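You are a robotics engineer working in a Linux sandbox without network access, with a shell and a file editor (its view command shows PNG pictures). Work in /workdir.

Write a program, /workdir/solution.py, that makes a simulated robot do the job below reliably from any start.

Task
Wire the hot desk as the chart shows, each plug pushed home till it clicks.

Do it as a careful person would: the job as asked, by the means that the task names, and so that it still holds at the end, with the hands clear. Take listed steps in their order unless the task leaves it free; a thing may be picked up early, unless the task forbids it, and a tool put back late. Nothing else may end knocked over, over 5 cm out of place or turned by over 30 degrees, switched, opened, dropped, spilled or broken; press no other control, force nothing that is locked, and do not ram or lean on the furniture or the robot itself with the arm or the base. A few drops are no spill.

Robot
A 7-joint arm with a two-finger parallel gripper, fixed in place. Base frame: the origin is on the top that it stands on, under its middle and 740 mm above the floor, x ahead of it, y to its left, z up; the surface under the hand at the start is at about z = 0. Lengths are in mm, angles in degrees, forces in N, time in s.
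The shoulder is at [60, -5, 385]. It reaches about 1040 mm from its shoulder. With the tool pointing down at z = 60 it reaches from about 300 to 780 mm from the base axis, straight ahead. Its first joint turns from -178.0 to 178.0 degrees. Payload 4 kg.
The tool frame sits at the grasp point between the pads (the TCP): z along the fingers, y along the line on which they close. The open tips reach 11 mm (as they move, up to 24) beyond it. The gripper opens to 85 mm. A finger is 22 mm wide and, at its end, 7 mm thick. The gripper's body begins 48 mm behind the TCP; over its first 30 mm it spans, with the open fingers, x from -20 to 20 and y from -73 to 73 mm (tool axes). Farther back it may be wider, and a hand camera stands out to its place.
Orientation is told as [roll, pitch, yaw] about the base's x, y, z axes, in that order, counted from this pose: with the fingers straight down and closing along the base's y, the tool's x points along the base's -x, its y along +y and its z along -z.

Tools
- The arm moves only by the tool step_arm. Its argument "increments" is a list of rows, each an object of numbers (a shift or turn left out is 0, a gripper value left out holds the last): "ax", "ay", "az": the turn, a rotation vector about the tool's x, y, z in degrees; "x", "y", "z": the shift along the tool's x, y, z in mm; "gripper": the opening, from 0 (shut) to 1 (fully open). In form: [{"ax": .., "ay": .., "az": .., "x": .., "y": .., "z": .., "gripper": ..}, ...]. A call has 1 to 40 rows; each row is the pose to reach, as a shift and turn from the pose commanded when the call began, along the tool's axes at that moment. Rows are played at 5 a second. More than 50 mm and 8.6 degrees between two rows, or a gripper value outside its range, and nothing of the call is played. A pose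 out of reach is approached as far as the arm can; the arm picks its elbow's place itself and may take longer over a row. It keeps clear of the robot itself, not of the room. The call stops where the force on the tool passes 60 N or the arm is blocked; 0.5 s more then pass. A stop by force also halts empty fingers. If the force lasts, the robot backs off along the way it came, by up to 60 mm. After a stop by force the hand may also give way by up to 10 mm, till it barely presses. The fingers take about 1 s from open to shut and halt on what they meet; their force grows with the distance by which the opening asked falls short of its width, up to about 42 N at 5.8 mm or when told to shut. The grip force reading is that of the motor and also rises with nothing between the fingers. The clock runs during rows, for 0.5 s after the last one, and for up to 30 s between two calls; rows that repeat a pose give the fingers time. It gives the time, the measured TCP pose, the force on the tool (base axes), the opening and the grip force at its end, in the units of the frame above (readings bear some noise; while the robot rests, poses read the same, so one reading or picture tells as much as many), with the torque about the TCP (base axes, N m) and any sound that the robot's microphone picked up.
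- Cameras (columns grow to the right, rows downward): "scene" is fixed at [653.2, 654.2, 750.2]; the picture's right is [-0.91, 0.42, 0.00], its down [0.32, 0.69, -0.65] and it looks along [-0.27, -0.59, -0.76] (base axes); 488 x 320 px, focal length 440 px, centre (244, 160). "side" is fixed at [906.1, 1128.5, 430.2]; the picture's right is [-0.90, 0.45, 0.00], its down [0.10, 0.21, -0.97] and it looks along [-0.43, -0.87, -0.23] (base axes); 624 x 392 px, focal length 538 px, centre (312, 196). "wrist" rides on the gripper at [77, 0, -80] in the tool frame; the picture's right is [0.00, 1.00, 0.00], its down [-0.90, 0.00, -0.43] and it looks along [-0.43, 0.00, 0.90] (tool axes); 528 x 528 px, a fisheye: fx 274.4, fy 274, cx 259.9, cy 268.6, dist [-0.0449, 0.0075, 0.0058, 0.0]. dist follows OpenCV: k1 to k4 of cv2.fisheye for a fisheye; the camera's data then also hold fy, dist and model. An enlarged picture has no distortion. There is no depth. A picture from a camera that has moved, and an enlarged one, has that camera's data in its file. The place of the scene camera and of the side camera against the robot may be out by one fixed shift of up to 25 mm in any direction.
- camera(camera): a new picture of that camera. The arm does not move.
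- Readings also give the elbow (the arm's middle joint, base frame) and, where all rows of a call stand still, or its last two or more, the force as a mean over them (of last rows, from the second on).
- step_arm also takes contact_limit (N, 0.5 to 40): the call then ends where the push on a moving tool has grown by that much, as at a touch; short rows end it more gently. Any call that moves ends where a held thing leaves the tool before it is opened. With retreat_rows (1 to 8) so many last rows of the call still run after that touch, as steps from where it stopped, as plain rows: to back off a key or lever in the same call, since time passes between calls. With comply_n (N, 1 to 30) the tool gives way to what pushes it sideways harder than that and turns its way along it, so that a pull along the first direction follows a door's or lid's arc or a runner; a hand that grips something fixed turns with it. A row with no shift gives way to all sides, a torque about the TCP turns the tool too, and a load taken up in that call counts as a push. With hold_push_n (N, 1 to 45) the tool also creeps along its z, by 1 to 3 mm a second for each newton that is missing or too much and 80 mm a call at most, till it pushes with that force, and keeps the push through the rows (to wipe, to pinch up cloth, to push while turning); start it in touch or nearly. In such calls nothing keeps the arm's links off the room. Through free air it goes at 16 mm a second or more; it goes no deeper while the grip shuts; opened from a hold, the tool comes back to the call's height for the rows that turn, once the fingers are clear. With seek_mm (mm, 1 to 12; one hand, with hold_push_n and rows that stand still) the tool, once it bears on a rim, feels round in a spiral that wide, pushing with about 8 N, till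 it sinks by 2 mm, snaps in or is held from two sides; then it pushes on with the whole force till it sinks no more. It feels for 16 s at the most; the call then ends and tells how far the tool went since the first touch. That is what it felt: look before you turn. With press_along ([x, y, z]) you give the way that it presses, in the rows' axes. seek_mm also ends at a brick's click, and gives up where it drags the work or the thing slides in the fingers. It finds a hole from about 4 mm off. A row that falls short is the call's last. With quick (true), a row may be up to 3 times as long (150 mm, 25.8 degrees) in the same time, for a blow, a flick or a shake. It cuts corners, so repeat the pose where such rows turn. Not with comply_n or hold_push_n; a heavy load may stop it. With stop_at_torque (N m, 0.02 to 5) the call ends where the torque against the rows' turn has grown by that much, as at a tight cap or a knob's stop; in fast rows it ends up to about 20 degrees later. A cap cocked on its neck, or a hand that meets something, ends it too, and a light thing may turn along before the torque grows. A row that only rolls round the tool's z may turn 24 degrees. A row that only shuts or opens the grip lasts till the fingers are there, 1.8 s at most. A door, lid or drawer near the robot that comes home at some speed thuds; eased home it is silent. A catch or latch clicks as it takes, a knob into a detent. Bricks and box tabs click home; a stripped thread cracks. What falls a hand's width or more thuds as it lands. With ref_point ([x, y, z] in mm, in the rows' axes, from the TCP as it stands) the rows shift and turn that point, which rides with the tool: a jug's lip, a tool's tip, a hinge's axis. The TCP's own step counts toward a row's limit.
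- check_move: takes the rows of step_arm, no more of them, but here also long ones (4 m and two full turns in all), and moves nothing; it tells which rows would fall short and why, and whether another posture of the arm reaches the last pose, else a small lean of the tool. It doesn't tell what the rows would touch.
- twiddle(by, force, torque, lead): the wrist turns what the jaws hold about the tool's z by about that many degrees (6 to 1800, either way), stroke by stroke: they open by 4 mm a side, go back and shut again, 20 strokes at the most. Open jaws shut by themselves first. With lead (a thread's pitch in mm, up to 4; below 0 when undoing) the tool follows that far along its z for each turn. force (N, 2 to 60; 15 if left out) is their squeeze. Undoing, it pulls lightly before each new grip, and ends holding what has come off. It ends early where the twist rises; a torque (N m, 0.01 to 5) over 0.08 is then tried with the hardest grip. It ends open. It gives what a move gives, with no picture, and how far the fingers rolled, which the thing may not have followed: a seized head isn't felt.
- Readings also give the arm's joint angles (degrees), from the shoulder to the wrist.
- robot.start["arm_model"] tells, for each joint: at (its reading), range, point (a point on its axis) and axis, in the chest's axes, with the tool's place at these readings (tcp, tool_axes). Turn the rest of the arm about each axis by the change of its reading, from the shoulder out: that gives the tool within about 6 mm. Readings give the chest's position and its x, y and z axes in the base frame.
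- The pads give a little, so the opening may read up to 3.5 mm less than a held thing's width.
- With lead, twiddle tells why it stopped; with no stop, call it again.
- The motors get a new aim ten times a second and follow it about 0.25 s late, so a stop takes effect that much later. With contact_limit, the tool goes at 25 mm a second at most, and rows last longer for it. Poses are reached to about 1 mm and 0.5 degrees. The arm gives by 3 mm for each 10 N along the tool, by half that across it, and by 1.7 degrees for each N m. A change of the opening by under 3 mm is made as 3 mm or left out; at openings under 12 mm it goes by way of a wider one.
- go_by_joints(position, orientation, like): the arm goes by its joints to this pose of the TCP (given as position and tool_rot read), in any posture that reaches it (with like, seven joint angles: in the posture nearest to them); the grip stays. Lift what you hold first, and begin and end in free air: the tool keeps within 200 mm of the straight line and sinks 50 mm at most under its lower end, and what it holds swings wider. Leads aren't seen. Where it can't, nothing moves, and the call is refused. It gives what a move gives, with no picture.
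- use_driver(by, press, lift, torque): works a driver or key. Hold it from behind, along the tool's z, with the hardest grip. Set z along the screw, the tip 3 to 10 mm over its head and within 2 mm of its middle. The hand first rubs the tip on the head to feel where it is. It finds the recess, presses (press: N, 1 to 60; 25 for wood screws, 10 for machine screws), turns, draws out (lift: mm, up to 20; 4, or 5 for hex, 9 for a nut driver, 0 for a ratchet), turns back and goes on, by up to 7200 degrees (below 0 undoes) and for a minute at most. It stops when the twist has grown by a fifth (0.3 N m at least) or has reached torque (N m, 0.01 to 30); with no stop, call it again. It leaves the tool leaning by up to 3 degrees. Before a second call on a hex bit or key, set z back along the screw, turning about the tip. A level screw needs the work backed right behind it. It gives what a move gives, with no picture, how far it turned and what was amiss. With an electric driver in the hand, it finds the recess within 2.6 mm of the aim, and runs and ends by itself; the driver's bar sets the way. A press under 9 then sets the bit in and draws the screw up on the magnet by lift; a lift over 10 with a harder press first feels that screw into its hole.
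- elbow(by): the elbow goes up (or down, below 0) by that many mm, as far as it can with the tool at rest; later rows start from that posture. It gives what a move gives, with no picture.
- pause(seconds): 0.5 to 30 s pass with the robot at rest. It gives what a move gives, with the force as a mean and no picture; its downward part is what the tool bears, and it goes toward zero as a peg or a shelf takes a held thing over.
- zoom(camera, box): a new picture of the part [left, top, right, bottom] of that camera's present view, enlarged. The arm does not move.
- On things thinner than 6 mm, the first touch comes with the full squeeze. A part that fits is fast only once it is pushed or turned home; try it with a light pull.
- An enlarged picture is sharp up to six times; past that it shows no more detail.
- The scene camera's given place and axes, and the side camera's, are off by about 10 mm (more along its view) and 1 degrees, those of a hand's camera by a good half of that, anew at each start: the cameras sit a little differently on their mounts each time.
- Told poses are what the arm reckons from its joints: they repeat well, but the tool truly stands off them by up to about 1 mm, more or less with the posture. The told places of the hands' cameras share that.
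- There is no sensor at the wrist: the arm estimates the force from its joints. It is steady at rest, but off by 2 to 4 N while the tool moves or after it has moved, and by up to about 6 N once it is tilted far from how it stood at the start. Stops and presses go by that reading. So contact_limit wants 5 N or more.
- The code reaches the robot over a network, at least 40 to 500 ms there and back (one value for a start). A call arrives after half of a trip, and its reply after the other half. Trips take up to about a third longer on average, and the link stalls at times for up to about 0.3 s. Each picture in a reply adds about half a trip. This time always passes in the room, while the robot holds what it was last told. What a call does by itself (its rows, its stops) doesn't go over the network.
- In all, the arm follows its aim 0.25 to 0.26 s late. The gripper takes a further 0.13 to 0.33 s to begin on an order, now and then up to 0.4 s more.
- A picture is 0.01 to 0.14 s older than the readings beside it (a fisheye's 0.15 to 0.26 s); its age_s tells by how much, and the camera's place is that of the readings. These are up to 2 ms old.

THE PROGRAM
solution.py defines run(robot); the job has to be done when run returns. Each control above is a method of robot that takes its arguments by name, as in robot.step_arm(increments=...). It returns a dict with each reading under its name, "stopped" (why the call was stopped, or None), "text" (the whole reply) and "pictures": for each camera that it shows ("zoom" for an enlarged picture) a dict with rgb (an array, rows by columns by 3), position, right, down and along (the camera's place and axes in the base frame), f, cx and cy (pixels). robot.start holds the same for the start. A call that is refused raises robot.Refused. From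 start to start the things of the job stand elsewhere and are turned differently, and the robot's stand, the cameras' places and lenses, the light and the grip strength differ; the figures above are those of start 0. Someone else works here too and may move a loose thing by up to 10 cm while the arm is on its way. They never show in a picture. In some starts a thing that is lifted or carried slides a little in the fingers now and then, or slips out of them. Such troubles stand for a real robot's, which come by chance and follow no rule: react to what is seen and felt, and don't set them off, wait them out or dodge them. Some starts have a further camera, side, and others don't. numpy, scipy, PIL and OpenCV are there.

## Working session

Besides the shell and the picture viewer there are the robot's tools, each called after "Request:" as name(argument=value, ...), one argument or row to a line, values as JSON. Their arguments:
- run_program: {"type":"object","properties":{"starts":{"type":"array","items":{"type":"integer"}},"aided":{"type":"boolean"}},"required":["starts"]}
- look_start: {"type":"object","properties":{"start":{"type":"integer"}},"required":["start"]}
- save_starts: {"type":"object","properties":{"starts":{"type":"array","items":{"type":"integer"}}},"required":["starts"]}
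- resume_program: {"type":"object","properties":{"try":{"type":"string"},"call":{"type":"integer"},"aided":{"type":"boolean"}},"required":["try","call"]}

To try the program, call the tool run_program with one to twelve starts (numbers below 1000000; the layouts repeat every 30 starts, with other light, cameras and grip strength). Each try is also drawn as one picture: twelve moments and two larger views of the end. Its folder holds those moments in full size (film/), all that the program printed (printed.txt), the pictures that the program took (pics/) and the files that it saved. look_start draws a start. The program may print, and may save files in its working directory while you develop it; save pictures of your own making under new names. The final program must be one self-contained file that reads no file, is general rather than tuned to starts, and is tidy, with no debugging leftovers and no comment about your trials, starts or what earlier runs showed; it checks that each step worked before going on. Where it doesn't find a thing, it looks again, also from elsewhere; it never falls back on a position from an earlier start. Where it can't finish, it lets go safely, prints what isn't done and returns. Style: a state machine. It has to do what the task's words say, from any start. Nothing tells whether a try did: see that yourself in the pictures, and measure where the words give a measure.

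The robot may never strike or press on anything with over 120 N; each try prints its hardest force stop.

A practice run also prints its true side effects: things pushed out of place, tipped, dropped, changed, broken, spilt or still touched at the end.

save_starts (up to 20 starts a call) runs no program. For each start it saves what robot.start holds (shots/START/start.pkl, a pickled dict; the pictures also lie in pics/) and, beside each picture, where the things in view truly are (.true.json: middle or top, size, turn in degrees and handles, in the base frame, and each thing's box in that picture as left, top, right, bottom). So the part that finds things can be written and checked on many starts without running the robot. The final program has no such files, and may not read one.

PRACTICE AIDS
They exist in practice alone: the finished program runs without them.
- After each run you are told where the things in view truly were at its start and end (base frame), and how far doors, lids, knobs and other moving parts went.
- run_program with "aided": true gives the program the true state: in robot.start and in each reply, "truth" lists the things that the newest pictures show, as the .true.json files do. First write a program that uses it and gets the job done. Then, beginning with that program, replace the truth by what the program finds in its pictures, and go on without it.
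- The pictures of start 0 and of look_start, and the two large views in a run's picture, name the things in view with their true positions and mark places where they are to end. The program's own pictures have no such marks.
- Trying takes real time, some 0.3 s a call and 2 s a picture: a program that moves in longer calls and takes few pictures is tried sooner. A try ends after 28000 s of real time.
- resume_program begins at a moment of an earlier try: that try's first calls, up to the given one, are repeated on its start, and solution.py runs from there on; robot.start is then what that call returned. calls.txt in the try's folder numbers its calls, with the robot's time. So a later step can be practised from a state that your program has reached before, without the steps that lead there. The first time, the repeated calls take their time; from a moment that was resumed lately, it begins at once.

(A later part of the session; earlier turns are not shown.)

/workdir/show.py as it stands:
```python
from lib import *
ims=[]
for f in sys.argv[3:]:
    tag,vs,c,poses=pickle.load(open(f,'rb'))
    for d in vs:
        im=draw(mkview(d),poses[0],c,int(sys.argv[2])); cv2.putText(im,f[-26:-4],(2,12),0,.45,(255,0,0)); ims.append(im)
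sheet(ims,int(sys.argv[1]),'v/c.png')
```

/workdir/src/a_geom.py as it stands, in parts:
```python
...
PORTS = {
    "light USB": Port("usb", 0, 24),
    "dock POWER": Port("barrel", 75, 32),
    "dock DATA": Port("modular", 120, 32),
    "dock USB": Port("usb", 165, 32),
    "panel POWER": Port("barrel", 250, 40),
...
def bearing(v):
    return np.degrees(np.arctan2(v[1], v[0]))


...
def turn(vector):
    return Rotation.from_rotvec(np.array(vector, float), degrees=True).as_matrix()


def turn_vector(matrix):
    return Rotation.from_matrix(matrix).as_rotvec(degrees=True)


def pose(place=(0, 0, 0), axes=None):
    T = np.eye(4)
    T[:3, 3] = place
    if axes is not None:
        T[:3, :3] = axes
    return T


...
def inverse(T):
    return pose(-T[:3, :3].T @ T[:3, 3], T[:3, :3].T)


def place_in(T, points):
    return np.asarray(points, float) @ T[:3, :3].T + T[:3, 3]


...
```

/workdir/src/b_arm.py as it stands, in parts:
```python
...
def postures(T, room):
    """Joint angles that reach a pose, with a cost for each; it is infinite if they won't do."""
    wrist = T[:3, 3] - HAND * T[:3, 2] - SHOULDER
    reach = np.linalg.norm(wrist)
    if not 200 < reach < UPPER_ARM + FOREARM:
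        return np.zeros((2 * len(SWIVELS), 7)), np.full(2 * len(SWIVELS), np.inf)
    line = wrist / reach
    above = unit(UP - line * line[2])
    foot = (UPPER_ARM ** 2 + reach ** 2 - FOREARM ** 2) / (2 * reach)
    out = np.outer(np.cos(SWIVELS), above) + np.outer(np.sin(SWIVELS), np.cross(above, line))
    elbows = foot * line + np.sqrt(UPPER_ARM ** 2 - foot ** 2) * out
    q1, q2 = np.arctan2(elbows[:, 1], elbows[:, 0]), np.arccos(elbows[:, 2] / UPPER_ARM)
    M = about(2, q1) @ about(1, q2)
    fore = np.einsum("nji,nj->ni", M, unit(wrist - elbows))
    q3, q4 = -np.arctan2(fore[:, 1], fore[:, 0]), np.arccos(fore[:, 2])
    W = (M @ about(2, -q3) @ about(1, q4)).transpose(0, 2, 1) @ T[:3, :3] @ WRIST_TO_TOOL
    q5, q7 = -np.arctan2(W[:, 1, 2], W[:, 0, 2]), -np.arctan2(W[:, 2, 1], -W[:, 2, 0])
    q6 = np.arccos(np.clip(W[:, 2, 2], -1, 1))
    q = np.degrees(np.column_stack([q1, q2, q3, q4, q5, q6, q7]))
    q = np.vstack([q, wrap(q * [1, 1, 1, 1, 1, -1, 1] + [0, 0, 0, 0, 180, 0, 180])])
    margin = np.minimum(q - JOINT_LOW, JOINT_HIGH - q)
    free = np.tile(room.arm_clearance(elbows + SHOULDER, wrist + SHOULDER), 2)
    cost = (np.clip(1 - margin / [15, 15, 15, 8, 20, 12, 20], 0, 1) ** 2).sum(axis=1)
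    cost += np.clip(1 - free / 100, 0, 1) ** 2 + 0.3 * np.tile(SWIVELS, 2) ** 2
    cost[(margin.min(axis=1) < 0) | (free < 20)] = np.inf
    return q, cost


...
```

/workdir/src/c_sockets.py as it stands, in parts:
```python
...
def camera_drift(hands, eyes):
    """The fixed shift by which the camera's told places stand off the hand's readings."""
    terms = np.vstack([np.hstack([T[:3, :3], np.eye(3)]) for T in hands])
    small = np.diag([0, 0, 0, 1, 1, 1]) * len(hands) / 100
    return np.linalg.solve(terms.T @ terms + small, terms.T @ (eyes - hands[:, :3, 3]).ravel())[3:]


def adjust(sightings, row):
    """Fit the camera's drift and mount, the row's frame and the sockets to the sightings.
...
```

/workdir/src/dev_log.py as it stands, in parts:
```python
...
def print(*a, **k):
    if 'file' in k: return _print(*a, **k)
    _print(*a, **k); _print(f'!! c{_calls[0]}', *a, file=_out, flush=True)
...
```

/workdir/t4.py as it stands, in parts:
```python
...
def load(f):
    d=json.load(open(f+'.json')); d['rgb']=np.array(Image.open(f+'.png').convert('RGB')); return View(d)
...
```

Request:
run_program(
  starts=[3,2,6,8,12,1,4,5],
  aided=true,
)

```text
start 3: the program ran to its end; ended at 43 s after 26 calls; force stops 0; side effects: none; picture: runs/019_start3/film.png
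truly, at the start (base frame, mm): blue lead middle [341.0, 127.0, 3.0]; blue plug middle [478.0, 277.0, 7.0], turned -42.0 degrees; blue plug middle [205.0, -23.0, 7.0], turned 138.0 degrees; white lead middle [308.0, 178.0, 2.0]; white plug middle [442.0, 328.0, 5.0], turned -42.0 degrees; white plug middle [175.0, 28.0, 5.0], turned 138.0 degrees; yellow lead middle [361.0, 30.0, 3.0]; yellow plug middle [477.0, 196.0, 7.0], turned -35.0 degrees; yellow plug middle [244.0, -136.0, 7.0], turned 145.0 degrees; black lead middle [447.0, 84.0, 4.0]; black plug middle [605.0, 207.0, 6.0], turned -49.0 degrees; black plug middle [275.0, -21.0, 6.0], turned 116.0 degrees
truly, at the end (base frame, mm): blue lead middle [341.0, 127.0, 3.0]; blue plug middle [478.0, 277.0, 7.0], turned -42.0 degrees; blue plug middle [205.0, -23.0, 7.0], turned 138.0 degrees; white lead middle [308.0, 178.0, 2.0]; white plug middle [442.0, 328.0, 5.0], turned -42.0 degrees; white plug middle [175.0, 28.0, 5.0], turned 138.0 degrees; yellow lead middle [361.0, 30.0, 3.0]; yellow plug middle [477.0, 196.0, 7.0], turned -35.0 degrees; yellow plug middle [244.0, -136.0, 7.0], turned 145.0 degrees; black lead middle [447.0, 84.0, 4.0]; black plug middle [605.0, 207.0, 6.0], turned -49.0 degrees; black plug middle [275.0, -21.0, 6.0], turned 116.0 degrees; wiring chart middle [699.0, -67.0, 140.0], turned -139.0 degrees

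start 2: the program ran to its end; ended at 84 s after 44 calls; force stops 0; side effects: none; picture: runs/019_start2/film.png
truly, at the start (base frame, mm): blue lead middle [328.0, 220.0, 3.0]; blue plug middle [482.0, 352.0, 7.0], turned -50.0 degrees; blue plug middle [173.0, 91.0, 7.0], turned 134.0 degrees; white lead middle [310.0, 253.0, 4.0]; white plug middle [433.0, 409.0, 5.0], turned -47.0 degrees; white plug middle [242.0, 70.0, 5.0], turned 169.0 degrees; yellow lead middle [434.0, 162.0, 3.0]; yellow plug middle [586.0, 297.0, 7.0], turned -49.0 degrees; yellow plug middle [283.0, 28.0, 7.0], turned 132.0 degrees; black lead middle [384.0, 93.0, 3.0]; black plug middle [532.0, 229.0, 6.0], turned -50.0 degrees; black plug middle [244.0, -50.0, 6.0], turned 137.0 degrees; wiring chart middle [612.0, -17.0, 140.0], turned -140.0 degrees
truly, at the end (base frame, mm): blue lead middle [328.0, 220.0, 3.0]; blue plug middle [482.0, 352.0, 7.0], turned -50.0 degrees; blue plug middle [173.0, 91.0, 7.0], turned 134.0 degrees; white lead middle [310.0, 253.0, 4.0]; white plug middle [433.0, 409.0, 5.0], turned -47.0 degrees; white plug middle [242.0, 70.0, 5.0], turned 169.0 degrees; yellow lead middle [434.0, 162.0, 3.0]; yellow plug middle [586.0, 297.0, 7.0], turned -49.0 degrees; yellow plug middle [283.0, 28.0, 7.0], turned 132.0 degrees; black lead middle [384.0, 93.0, 3.0]; black plug middle [532.0, 229.0, 6.0], turned -50.0 degrees; black plug middle [244.0, -50.0, 6.0], turned 137.0 degrees; wiring chart middle [612.0, -17.0, 140.0], turned -140.0 degrees

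start 6: the program ran to its end; ended at 40 s after 25 calls; force stops 0; side effects: none; picture: runs/019_start6/film.png
truly, at the start (base frame, mm): blue lead middle [264.0, 147.0, 3.0]; blue plug middle [383.0, 311.0, 7.0], turned -36.0 degrees; blue plug middle [145.0, -16.0, 7.0], turned 144.0 degrees; white lead middle [430.0, 214.0, 2.0]; white plug middle [546.0, 377.0, 5.0], turned -35.0 degrees; white plug middle [313.0, 50.0, 5.0], turned 145.0 degrees; yellow lead middle [350.0, 5.0, 3.0]; yellow plug middle [477.0, 162.0, 7.0], turned -39.0 degrees; yellow plug middle [222.0, -153.0, 7.0], turned 141.0 degrees; black lead middle [461.0, 91.0, 3.0]; black plug middle [597.0, 238.0, 6.0], turned -44.0 degrees; black plug middle [333.0, -64.0, 6.0], turned 143.0 degrees; wiring chart middle [616.0, -131.0, 140.0], turned -128.0 degrees
truly, at the end (base frame, mm): blue lead middle [264.0, 147.0, 3.0]; blue plug middle [383.0, 311.0, 7.0], turned -36.0 degrees; blue plug middle [145.0, -16.0, 7.0], turned 144.0 degrees; white lead middle [430.0, 214.0, 2.0]; white plug middle [546.0, 377.0, 5.0], turned -35.0 degrees; white plug middle [313.0, 50.0, 5.0], turned 145.0 degrees; yellow lead middle [350.0, 5.0, 3.0]; yellow plug middle [477.0, 162.0, 7.0], turned -39.0 degrees; yellow plug middle [222.0, -153.0, 7.0], turned 141.0 degrees; black lead middle [461.0, 91.0, 3.0]; black plug middle [597.0, 238.0, 6.0], turned -44.0 degrees; black plug middle [333.0, -64.0, 6.0], turned 143.0 degrees; wiring chart middle [616.0, -131.0, 140.0], turned -128.0 degrees

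start 8: the program ran to its end; ended at 63 s after 34 calls; force stops 0; side effects: none; picture: runs/019_start8/film.png
truly, at the start (base frame, mm): blue lead middle [334.0, 175.0, 3.0]; blue plug middle [449.0, 341.0, 7.0], turned -35.0 degrees; blue plug middle [219.0, 8.0, 7.0], turned 145.0 degrees; white lead middle [459.0, 125.0, 2.0]; white plug middle [595.0, 272.0, 5.0], turned -43.0 degrees; white plug middle [324.0, -23.0, 5.0], turned 137.0 degrees; yellow lead middle [360.0, -17.0, 3.0]; yellow plug middle [503.0, 126.0, 7.0], turned -45.0 degrees; yellow plug middle [217.0, -160.0, 7.0], turned 135.0 degrees; black lead middle [451.0, 4.0, 3.0]; black plug middle [587.0, 151.0, 6.0], turned -43.0 degrees; black plug middle [315.0, -144.0, 6.0], turned 137.0 degrees; wiring chart middle [722.0, -111.0, 140.0], turned -133.0 degrees; corner brush middle [677.0, 405.0, 11.0], turned 45.0 degrees; thumb nut middle [728.0, 353.0, 7.0], turned 45.0 degrees; axle plate middle [817.0, 322.0, 14.0], turned -45.0 degrees
truly, at the end (base frame, mm): blue lead middle [334.0, 175.0, 3.0]; blue plug middle [449.0, 341.0, 7.0], turned -35.0 degrees; blue plug middle [219.0, 8.0, 7.0], turned 145.0 degrees; white lead middle [459.0, 125.0, 2.0]; white plug middle [595.0, 272.0, 5.0], turned -43.0 degrees; white plug middle [324.0, -23.0, 5.0], turned 137.0 degrees; yellow lead middle [360.0, -17.0, 3.0]; yellow plug middle [503.0, 126.0, 7.0], turned -45.0 degrees; yellow plug middle [217.0, -160.0, 7.0], turned 135.0 degrees; black lead middle [451.0, 4.0, 3.0]; black plug middle [587.0, 151.0, 6.0], turned -43.0 degrees; black plug middle [315.0, -144.0, 6.0], turned 137.0 degrees; wiring chart middle [722.0, -111.0, 140.0], turned -133.0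 degrees

start 12: the program ran to its end; ended at 49 s after 33 calls; force stops 0; side effects: none; picture: runs/019_start12/film.png
truly, at the start (base frame, mm): blue lead middle [293.0, 143.0, 3.0]; blue plug middle [443.0, 279.0, 7.0], turned -48.0 degrees; blue plug middle [143.0, 7.0, 7.0], turned 132.0 degrees; white lead middle [403.0, 158.0, 2.0]; white plug middle [534.0, 310.0, 5.0], turned -41.0 degrees; white plug middle [273.0, 5.0, 5.0], turned 139.0 degrees; yellow lead middle [324.0, 10.0, 3.0]; yellow plug middle [467.0, 154.0, 7.0], turned -45.0 degrees; yellow plug middle [181.0, -133.0, 7.0], turned 135.0 degrees; black lead middle [343.0, -23.0, 3.0]; black plug middle [480.0, 122.0, 6.0], turned -43.0 degrees; black plug middle [205.0, -169.0, 6.0], turned 137.0 degrees; wiring chart middle [651.0, -83.0, 140.0], turned -142.0 degrees
truly, at the end (base frame, mm): blue lead middle [293.0, 143.0, 3.0]; blue plug middle [443.0, 279.0, 7.0], turned -48.0 degrees; blue plug middle [143.0, 7.0, 7.0], turned 132.0 degrees; white lead middle [403.0, 158.0, 2.0]; white plug middle [534.0, 310.0, 5.0], turned -41.0 degrees; white plug middle [273.0, 5.0, 5.0], turned 139.0 degrees; yellow lead middle [324.0, 10.0, 3.0]; yellow plug middle [467.0, 154.0, 7.0], turned -45.0 degrees; yellow plug middle [181.0, -133.0, 7.0], turned 135.0 degrees; black lead middle [343.0, -23.0, 3.0]; black plug middle [480.0, 122.0, 6.0], turned -43.0 degrees; black plug middle [205.0, -169.0, 6.0], turned 137.0 degrees; wiring chart middle [651.0, -83.0, 140.0], turned -142.0 degrees

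start 1: the program ran to its end; ended at 39 s after 22 calls; force stops 0; side effects: none; picture: runs/019_start1/film.png
truly, at the start (base frame, mm): blue lead middle [496.0, 217.0, 3.0]; blue plug middle [297.0, 255.0, 7.0], turned 79.0 degrees; blue plug middle [694.0, 178.0, 7.0], turned -101.0 degrees; white lead middle [464.0, 267.0, 2.0]; white plug middle [267.0, 305.0, 5.0], turned 79.0 degrees; white plug middle [661.0, 228.0, 5.0], turned -101.0 degrees; yellow lead middle [718.0, 301.0, 3.0]; yellow plug middle [518.0, 265.0, 7.0], turned 99.0 degrees; yellow plug middle [916.0, 339.0, 7.0], turned -79.0 degrees; black lead middle [585.0, 313.0, 3.0]; black plug middle [384.0, 322.0, 6.0], turned 88.0 degrees; black plug middle [785.0, 301.0, 7.0], turned -95.0 degrees; axle plate middle [95.0, 350.0, 14.0], turned 90.0 degrees; plate rest middle [95.0, 395.0, 5.0], turned 0.0 degrees; thumb nut middle [135.0, 265.0, 7.0], turned 180.0 degrees; axle plate middle [95.0, 440.0, 14.0], turned 90.0 degrees
truly, at the end (base frame, mm): blue lead middle [496.0, 217.0, 3.0]; blue plug middle [297.0, 255.0, 7.0], turned 79.0 degrees; blue plug middle [694.0, 178.0, 7.0], turned -101.0 degrees; white lead middle [464.0, 267.0, 2.0]; white plug middle [267.0, 305.0, 5.0], turned 79.0 degrees; white plug middle [661.0, 228.0, 5.0], turned -101.0 degrees; yellow lead middle [718.0, 301.0, 3.0]; yellow plug middle [518.0, 265.0, 7.0], turned 99.0 degrees; yellow plug middle [916.0, 339.0, 7.0], turned -79.0 degrees; black lead middle [585.0, 313.0, 3.0]; black plug middle [384.0, 322.0, 6.0], turned 88.0 degrees; black plug middle [785.0, 301.0, 7.0], turned -95.0 degrees; wiring chart middle [526.0, 581.0, 140.0], turned -3.0 degrees

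start 4: the program ran to its end; ended at 32 s after 23 calls; force stops 0; side effects: none; picture: runs/019_start4/film.png
truly, at the start (base frame, mm): blue lead middle [596.0, 151.0, 3.0]; blue plug middle [395.0, 180.0, 7.0], turned 82.0 degrees; blue plug middle [796.0, 121.0, 7.0], turned -98.0 degrees; white lead middle [500.0, 278.0, 3.0]; white plug middle [308.0, 323.0, 5.0], turned 88.0 degrees; white plug middle [686.0, 206.0, 6.0], turned -114.0 degrees; yellow lead middle [701.0, 238.0, 3.0]; yellow plug middle [499.0, 242.0, 7.0], turned 89.0 degrees; yellow plug middle [904.0, 233.0, 7.0], turned -91.0 degrees; black lead middle [579.0, 296.0, 4.0]; black plug middle [380.0, 283.0, 6.0], turned 98.0 degrees; black plug middle [779.0, 295.0, 6.0], turned -90.0 degrees; wiring chart middle [494.0, 599.0, 140.0], turned 1.0 degrees; thumb nut middle [135.0, 265.0, 7.0], turned 180.0 degrees; corner brush middle [135.0, 192.0, 11.0], turned 180.0 degrees; axle plate middle [95.0, 350.0, 14.0], turned 90.0 degrees
truly, at the end (base frame, mm): blue lead middle [596.0, 151.0, 3.0]; blue plug middle [395.0, 180.0, 7.0], turned 82.0 degrees; blue plug middle [796.0, 121.0, 7.0], turned -98.0 degrees; white lead middle [500.0, 278.0, 3.0]; white plug middle [308.0, 323.0, 5.0], turned 88.0 degrees; white plug middle [686.0, 206.0, 6.0], turned -114.0 degrees; yellow lead middle [701.0, 238.0, 3.0]; yellow plug middle [499.0, 242.0, 7.0], turned 89.0 degrees; yellow plug middle [904.0, 233.0, 7.0], turned -91.0 degrees; black lead middle [579.0, 296.0, 4.0]; black plug middle [380.0, 283.0, 6.0], turned 98.0 degrees; black plug middle [779.0, 295.0, 6.0], turned -90.0 degrees; wiring chart middle [494.0, 599.0, 140.0], turned 1.0 degrees

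start 5: the program ran to its end; ended at 46 s after 24 calls; force stops 0; side effects: none; picture: runs/019_start5/film.png
truly, at the start (base frame, mm): blue lead middle [560.0, 111.0, 3.0]; blue plug middle [358.0, 102.0, 7.0], turned 92.0 degrees; blue plug middle [762.0, 119.0, 7.0], turned -88.0 degrees; white lead middle [501.0, 218.0, 2.0]; white plug middle [301.0, 228.0, 5.0], turned 87.0 degrees; white plug middle [701.0, 207.0, 5.0], turned -93.0 degrees; yellow lead middle [704.0, 242.0, 3.0]; yellow plug middle [503.0, 263.0, 7.0], turned 84.0 degrees; yellow plug middle [905.0, 220.0, 7.0], turned -96.0 degrees; black lead middle [683.0, 318.0, 3.0]; black plug middle [482.0, 326.0, 6.0], turned 88.0 degrees
truly, at the end (base frame, mm): blue lead middle [560.0, 111.0, 3.0]; blue plug middle [358.0, 102.0, 7.0], turned 92.0 degrees; blue plug middle [762.0, 119.0, 7.0], turned -88.0 degrees; white lead middle [501.0, 218.0, 2.0]; white plug middle [301.0, 228.0, 5.0], turned 87.0 degrees; white plug middle [701.0, 207.0, 5.0], turned -93.0 degrees; yellow lead middle [704.0, 242.0, 3.0]; yellow plug middle [503.0, 263.0, 7.0], turned 84.0 degrees; yellow plug middle [905.0, 220.0, 7.0], turned -96.0 degrees; black lead middle [683.0, 318.0, 3.0]; black plug middle [482.0, 326.0, 6.0], turned 88.0 degrees; wiring chart middle [509.0, 587.0, 140.0], turned -5.0 degrees
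```

```bash
cd /workdir && cat > t9.py <<'E'
from lib import *
for f in sorted(glob.glob('runs/019_start*/sight.pkl')):
    S,row=pickle.load(open(f,'rb'))
    drift,err,r,places,miss=adjust(S,row)
    off=place_in(inverse(r),places)-[(p.along,0,p.height) for p in PORTS.values()]
    print(f[9:16],len(S),'miss',np.median(miss).round(2),miss.max().round(2),'row',r[:3,3].round(1),round(bearing(r[:3,0]),2),'err',turn_vector(err[:3,:3]).round(2),(place_in(err,(77,0,-80))-(77,0,-80)).round(1),'off',np.abs(off).max(0).round(1)[:2])
    if 'start3/' in f:
        for s,m in zip(S,miss): print('    ',s[0],s[1][:3,3].round(),m.round(2))
E
python3 t9.py
```

```text
start1/ 23 miss 0.02 0.06 row [285.  384.7   0.6] 0.01 err [-0.15 -0.16 -0.08] [-4.1 -0.4  3.3] off [0.3 0.1]
start12 23 miss 0.04 0.1 row [636.2 162.5   0.6] -134.99 err [-0.12  0.03 -0.04] [-0.6  6.2  2.3] off [0.2 0.1]
start2/ 18 miss 0.03 0.08 row [671.9 269.2  -0.1] -135.0 err [ 0.26  0.77 -0.31] [ 1.9 -7.8 -1.5] off [0.2 0.1]
start3/ 21 miss 0.28 0.58 row [707.  230.9   2. ] -135.29 err [-0.25  0.1  -0.07] [ 2.8  4.2 -3.3] off [1.3 0.2]
     light USB [496. 181. 261.] 0.36
     dock POWER [496. 181. 261.] 0.39
     dock DATA [496. 181. 261.] 0.35
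     dock USB [496. 181. 261.] 0.32
     panel POWER [496. 181. 261.] 0.26
     panel DATA [496. 181. 261.] 0.07
     panel PHONE [496. 181. 261.] 0.05
     panel POWER [336. 104. 220.] 0.18
     panel DATA [336. 104. 220.] 0.37
     panel PHONE [336. 104. 220.] 0.39
     panel SPARE [336. 104. 220.] 0.44
     phone LINE [336. 104. 220.] 0.19
     panel DATA [479.  84. 252.] 0.58
     panel PHONE [479.  84. 252.] 0.47
     panel SPARE [479.  84. 252.] 0.27
     phone LINE [479.  84. 252.] 0.16
     light USB [474. 109. 256.] 0.23
     dock POWER [474. 109. 256.] 0.28
     dock DATA [474. 109. 256.] 0.28
     dock USB [474. 109. 256.] 0.28
     panel POWER [474. 109. 256.] 0.13
start4/ 21 miss 0.03 0.12 row [285.1 385.3   0.5] -0.06 err [-0.09  0.24 -0.19] [3.9 3.7 7.4] off [0.1 0.1]
start5/ 23 miss 0.03 0.05 row [284.4 384.7   0.6] -0.04 err [-0.49  0.47  0.32] [ 2.6 -3.3 -1.4] off [0.3 0.1]
start6/ 21 miss 0.09 0.15 row [671.9 196.9   1.3] -135.17 err [ 0.29 -0.38  0.31] [ 3.6 -4.2 -4.7] off [0.6 0.1]
start8/ 22 miss 0.12 0.22 row [706.7 163.   -1. ] -134.95 err [ 0.11  0.09 -0.21] [5.6 3.1 9. ] off [1.2 0.1]
```

```bash
cd /workdir && cat > t10.py <<'E'
from lib import *
def adj(S,row,st,sr,sz=1.0,so=1.0):
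    index=[list(PORTS).index(s[0]) for s in S]
    hands,eyes,rays=(np.array([s[k] for s in S]) for k in (1,2,3))
    _,vi=np.unique(hands[:,:3,3].round(),axis=0,return_inverse=True); vi=vi.ravel(); n=vi.max()+1
    axes=hands[:,:3,:3]; drift=camera_drift(hands,eyes)
    eyes=np.einsum("nji,nj->ni",axes,eyes-drift-hands[:,:3,3]); rays=np.einsum("nji,nj->ni",axes,rays)
    nominal=np.array([(p.along,0,p.height) for p in PORTS.values()],float)
    def un(x):
        R=turn(x[3:6]); error=pose(x[:3]+eyes.mean(0)-R@eyes.mean(0),R)
        fitted=row@pose(x[6:9],turn([0,0,x[9]]))
        off=np.column_stack([x[10:28].reshape(-1,2),np.zeros(9)])
        return error,fitted,place_in(fitted,nominal+off)
    def misses(x):
        error,_,so=un(x); d=x[28:].reshape(n,6)
        seen=np.einsum("nji,nj->ni",turn(d[vi,3:])@axes,so[index]-hands[:,:3,3]-d[vi,:3])
        return np.cross(seen-place_in(error,eyes),rays@error[:3,:3].T)
    def res(x):
        d=x[28:].reshape(n,6)
        return np.r_[misses(x).ravel()/0.06,x[:3]/5,x[3:6]/0.4,(x[8]-0.)/sz,x[10:28]/so,d[:,:3].ravel()/st,d[:,3:].ravel()/sr]
    x=least_squares(res,np.zeros(28+6*n)).x
    return un(x),np.linalg.norm(misses(x),axis=1),x
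for f in sorted(glob.glob('runs/019_start*/sight.pkl')):
    S,row=pickle.load(open(f,'rb'))
    print(f[9:16])
    for st,sr,sz,so in ((0.5,1e-4,1,1),(1e-3,0.08,1,1),(0.5,0.05,1,1),(0.5,0.05,0.4,0.1)):
        (err,r,pl),miss,x=adj(S,row,st,sr,sz,so)
        print('  ',st,sr,'miss',np.median(miss).round(2),miss.max().round(2),'row',r[:3,3].round(1),round(bearing(r[:3,0]),2),x[:6],'off',x[10:28:2].round(1))
E
python3 t10.py
```

```text
start1/
   0.5 0.0001 miss 0.02 0.04 row [285.  384.9   0.3] -0.03 [-3.88 -0.37  3.44 -0.17 -0.21 -0.05] off [-0.1  0.1  0.1  0.1  0.  -0.  -0.  -0.1 -0.2]
   0.001 0.08 miss 0.02 0.04 row [285.1 384.9   0.6] -0.07 [-4.1  -0.28  3.35 -0.18 -0.17 -0.02] off [ 0.1  0.3  0.2  0.1  0.  -0.1 -0.1 -0.2 -0.3]
   0.5 0.05 miss 0.01 0.02 row [285.1 385.    0.4] -0.07 [-3.77 -0.39  3.43 -0.19 -0.22 -0.03] off [-0.   0.2  0.1  0.1  0.  -0.  -0.  -0.1 -0.2]
   0.5 0.05 miss 0.02 0.03 row [285.1 385.1   0.1] -0.05 [-3.65 -0.66  3.56 -0.24 -0.25 -0.05] off [-0.1  0.1  0.   0.  -0.  -0.  -0.  -0.   0. ]
start12
   0.5 0.0001 miss 0.01 0.03 row [636.2 162.5   0.2] -135.01 [-0.17  6.19  2.54 -0.12 -0.05 -0.03] off [-0.2  0.  -0.  -0.  -0.   0.   0.1  0.1  0.1]
   0.001 0.08 miss 0.02 0.04 row [636.1 162.6   0.4] -134.98 [-0.67  6.29  2.23 -0.1   0.05 -0.04] off [-0.3 -0.  -0.1 -0.   0.   0.   0.1  0.1  0.2]
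   0.5 0.05 miss 0.01 0.03 row [636.2 162.5   0.2] -134.98 [-0.62  6.22  2.52 -0.1   0.02 -0.05] off [-0.2  0.  -0.  -0.  -0.   0.   0.   0.1  0.1]
   0.5 0.05 miss 0.01 0.04 row [636.1 162.6   0. ] -134.95 [-0.39  6.13  2.84 -0.1  -0.03 -0.08] off [-0.1  0.1  0.   0.  -0.  -0.   0.   0.  -0. ]
start2/
   0.5 0.0001 miss 0.03 0.06 row [672.2 268.   -0.1] -135.29 [ 1.11 -7.72 -1.94  0.1   0.86 -0.07] off [-0.1  0.1  0.   0.  -0.1 -0.   0.   0.  -0. ]
   0.001 0.08 miss 0.02 0.04 row [672.2 268.3  -0.3] -135.29 [ 1.18 -7.13 -1.94  0.23  0.83 -0.02] off [-0.3  0.   0.   0.1  0.1  0.1  0.1 -0.  -0. ]
   0.5 0.05 miss 0.01 0.03 row [672.3 267.5  -0.1] -135.43 [ 1.31 -7.34 -1.85  0.1   0.79  0.08] off [-0.1  0.1  0.1  0.  -0.1 -0.1 -0.   0.  -0. ]
   0.5 0.05 miss 0.02 0.04 row [672.3 267.6  -0. ] -135.41 [ 1.84 -7.49 -1.96  0.08  0.71  0.06] off [-0.1  0.1  0.   0.  -0.1 -0.   0.  -0.  -0. ]
start3/
   0.5 0.0001 miss 0.02 0.04 row [706.1 232.3   0.4] -134.97 [ 3.38  4.06 -0.36 -0.08 -0.21 -0.32] off [ 0.1  0.2  0.1 -0.  -0.2 -0.2 -0.1 -0.1  0.2]
   0.001 0.08 miss 0.02 0.05 row [706.1 232.7   0.9] -134.92 [ 3.8   5.12 -0.73  0.12 -0.25 -0.27] off [-0.1  0.1  0.   0.  -0.1 -0.1 -0.   0.   0.1]
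   0.5 0.05 miss 0.01 0.03 row [706.2 232.3   0.4] -134.99 [ 3.45  4.39 -0.31 -0.04 -0.23 -0.27] off [ 0.1  0.2  0.1  0.  -0.1 -0.1 -0.1 -0.1  0.1]
   0.5 0.05 miss 0.01 0.03 row [706.4 232.    0.1] -135.06 [ 3.95  4.76  0.04 -0.02 -0.33 -0.19] off [-0.   0.1  0.  -0.  -0.1 -0.   0.   0.   0. ]
start4/
   0.5 0.0001 miss 0.01 0.05 row [285.2 385.5   0.3] -0.11 [ 4.51  3.29  7.43 -0.19  0.13 -0.16] off [-0.1  0.1  0.   0.  -0.  -0.   0.   0.   0. ]
   0.001 0.08 miss 0.01 0.04 row [285.1 385.4   0.4] -0.09 [ 4.21  3.57  7.4  -0.13  0.19 -0.16] off [-0.2  0.  -0.   0.   0.   0.   0.1  0.1  0. ]
   0.5 0.05 miss 0.01 0.04 row [285.1 385.4   0.3] -0.08 [ 4.33  3.41  7.46 -0.15  0.16 -0.18] off [-0.2  0.   0.   0.   0.   0.   0.   0.  -0. ]
   0.5 0.05 miss 0.02 0.04 row [285.2 385.3   0.1] -0.07 [ 4.37  3.19  7.73 -0.19  0.13 -0.2 ] off [-0.1  0.1  0.   0.  -0.  -0.   0.   0.  -0. ]
start5/
   0.5 0.0001 miss 0.02 0.05 row [284.3 384.4   0.1] 0.03 [ 2.66 -3.55 -0.9  -0.49  0.42  0.25] off [-0.1  0.2  0.1  0.1  0.1  0.  -0.  -0.1 -0.3]
   0.001 0.08 miss 0.02 0.04 row [284.3 384.5   0.5] -0.04 [ 2.57 -3.28 -1.08 -0.47  0.44  0.32] off [ 0.   0.3  0.2  0.2  0.1  0.  -0.1 -0.2 -0.5]
   0.5 0.05 miss 0.01 0.04 row [284.3 384.5   0.1] -0.01 [ 2.65 -3.42 -0.93 -0.49  0.42  0.29] off [-0.1  0.2  0.1  0.1  0.1  0.  -0.  -0.1 -0.4]
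   0.5 0.05 miss 0.02 0.04 row [284.4 384.5   0. ] 0.02 [ 2.95 -3.99 -1.02 -0.57  0.4   0.23] off [-0.1  0.1  0.   0.   0.  -0.   0.  -0.  -0. ]
start6/
   0.5 0.0001 miss 0.01 0.02 row [671.4 197.6   0.1] -135.0 [ 2.46 -3.91 -3.08  0.42 -0.35  0.19] off [-0.1  0.2  0.1  0.1 -0.  -0.1 -0.1 -0.1 -0. ]
   0.001 0.08 miss 0.01 0.02 row [671.6 197.3   0.5] -135.08 [ 3.1  -3.55 -3.33  0.43 -0.42  0.28] off [-0.1  0.1  0.1  0.1 -0.  -0.  -0.  -0.1 -0.1]
   0.5 0.05 miss 0.01 0.02 row [671.4 197.5   0.1] -135.02 [ 2.28 -3.95 -3.11  0.4  -0.32  0.2 ] off [-0.1  0.2  0.1  0.1 -0.  -0.1 -0.1 -0.1  0. ]
   0.5 0.05 miss 0.01 0.03 row [671.6 197.1   0. ] -135.1 [ 3.39 -3.89 -2.91  0.36 -0.49  0.27] off [-0.1  0.1  0.   0.  -0.  -0.   0.  -0.   0. ]
start8/
   0.5 0.0001 miss 0.02 0.05 row [707.3 161.9   0.1] -135.17 [ 7.21  3.11  7.09 -0.01  0.03 -0.03] off [-0.1  0.1  0.1  0.1  0.   0.   0.  -0.  -0.2]
   0.001 0.08 miss 0.01 0.03 row [707.3 162.   -0. ] -135.14 [ 6.88  2.95  7.26 -0.02  0.07 -0.06] off [-0.   0.2  0.2  0.2  0.1  0.  -0.1 -0.2 -0.4]
   0.5 0.05 miss 0.01 0.02 row [707.3 162.    0.1] -135.15 [ 7.31  3.2   7.1   0.02  0.01 -0.03] off [-0.2  0.1  0.1  0.1  0.1  0.1  0.  -0.  -0.3]
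   0.5 0.05 miss 0.02 0.03 row [707.2 162.    0. ] -135.1 [ 7.5   2.78  7.07 -0.03 -0.   -0.1 ] off [-0.1  0.1  0.   0.  -0.  -0.   0.   0.  -0. ]
```

```bash
cd /workdir && grep -E "cal|row" runs/019_start2/log.txt | cut -c1-100; ls runs/017_start21/d*_inspect.pkl | tail -6; python3 show.py 4 330 runs/017_start0/d036_inspect.pkl runs/017_start0/d040_inspect.pkl runs/017_start21/d037_inspect.pkl runs/017_start3/d014_inspect.pkl 2>&1 | tail -1; ls runs/017_start3/d*_inspect.pkl | head -5
```

```text
[2 c6] row 0.72959954 [670.27 255.98   0.  ] -134.50000000000003 [-14.2  17.  -43.5  86.7   9.7  75.
[2 c11] cal 150 6
[2 c17] cal 380 0
[2 c21] cal 380 0
[2 c26] cal 150 5
[2 c32] cal 280 0
[2 c36] cal 80 0
[2 c40] cal 420 0
[3 c44] cal 250 7
[3 c44] drift [-0.72 -0.23  0.01] miss 0.030082389262542503 0.08369678765506638 row [671.91 269.22  
runs/017_start21/d022_inspect.pkl
runs/017_start21/d026_inspect.pkl
runs/017_start21/d030_inspect.pkl
runs/017_start21/d034_inspect.pkl
runs/017_start21/d038_inspect.pkl
runs/017_start21/d042_inspect.pkl
FileNotFoundError: [Errno 2] No such file or directory: 'runs/017_start21/d037_inspect.pkl'
runs/017_start3/d001_inspect.pkl
runs/017_start3/d005_inspect.pkl
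runs/017_start3/d009_inspect.pkl
runs/017_start3/d014_inspect.pkl
runs/017_start3/d015_inspect.pkl
```

```bash
cd /workdir && python3 show.py 4 330 runs/017_start0/d036_inspect.pkl runs/017_start0/d040_inspect.pkl runs/017_start21/d034_inspect.pkl runs/017_start3/d014_inspect.pkl
```

```text
(no output)
```

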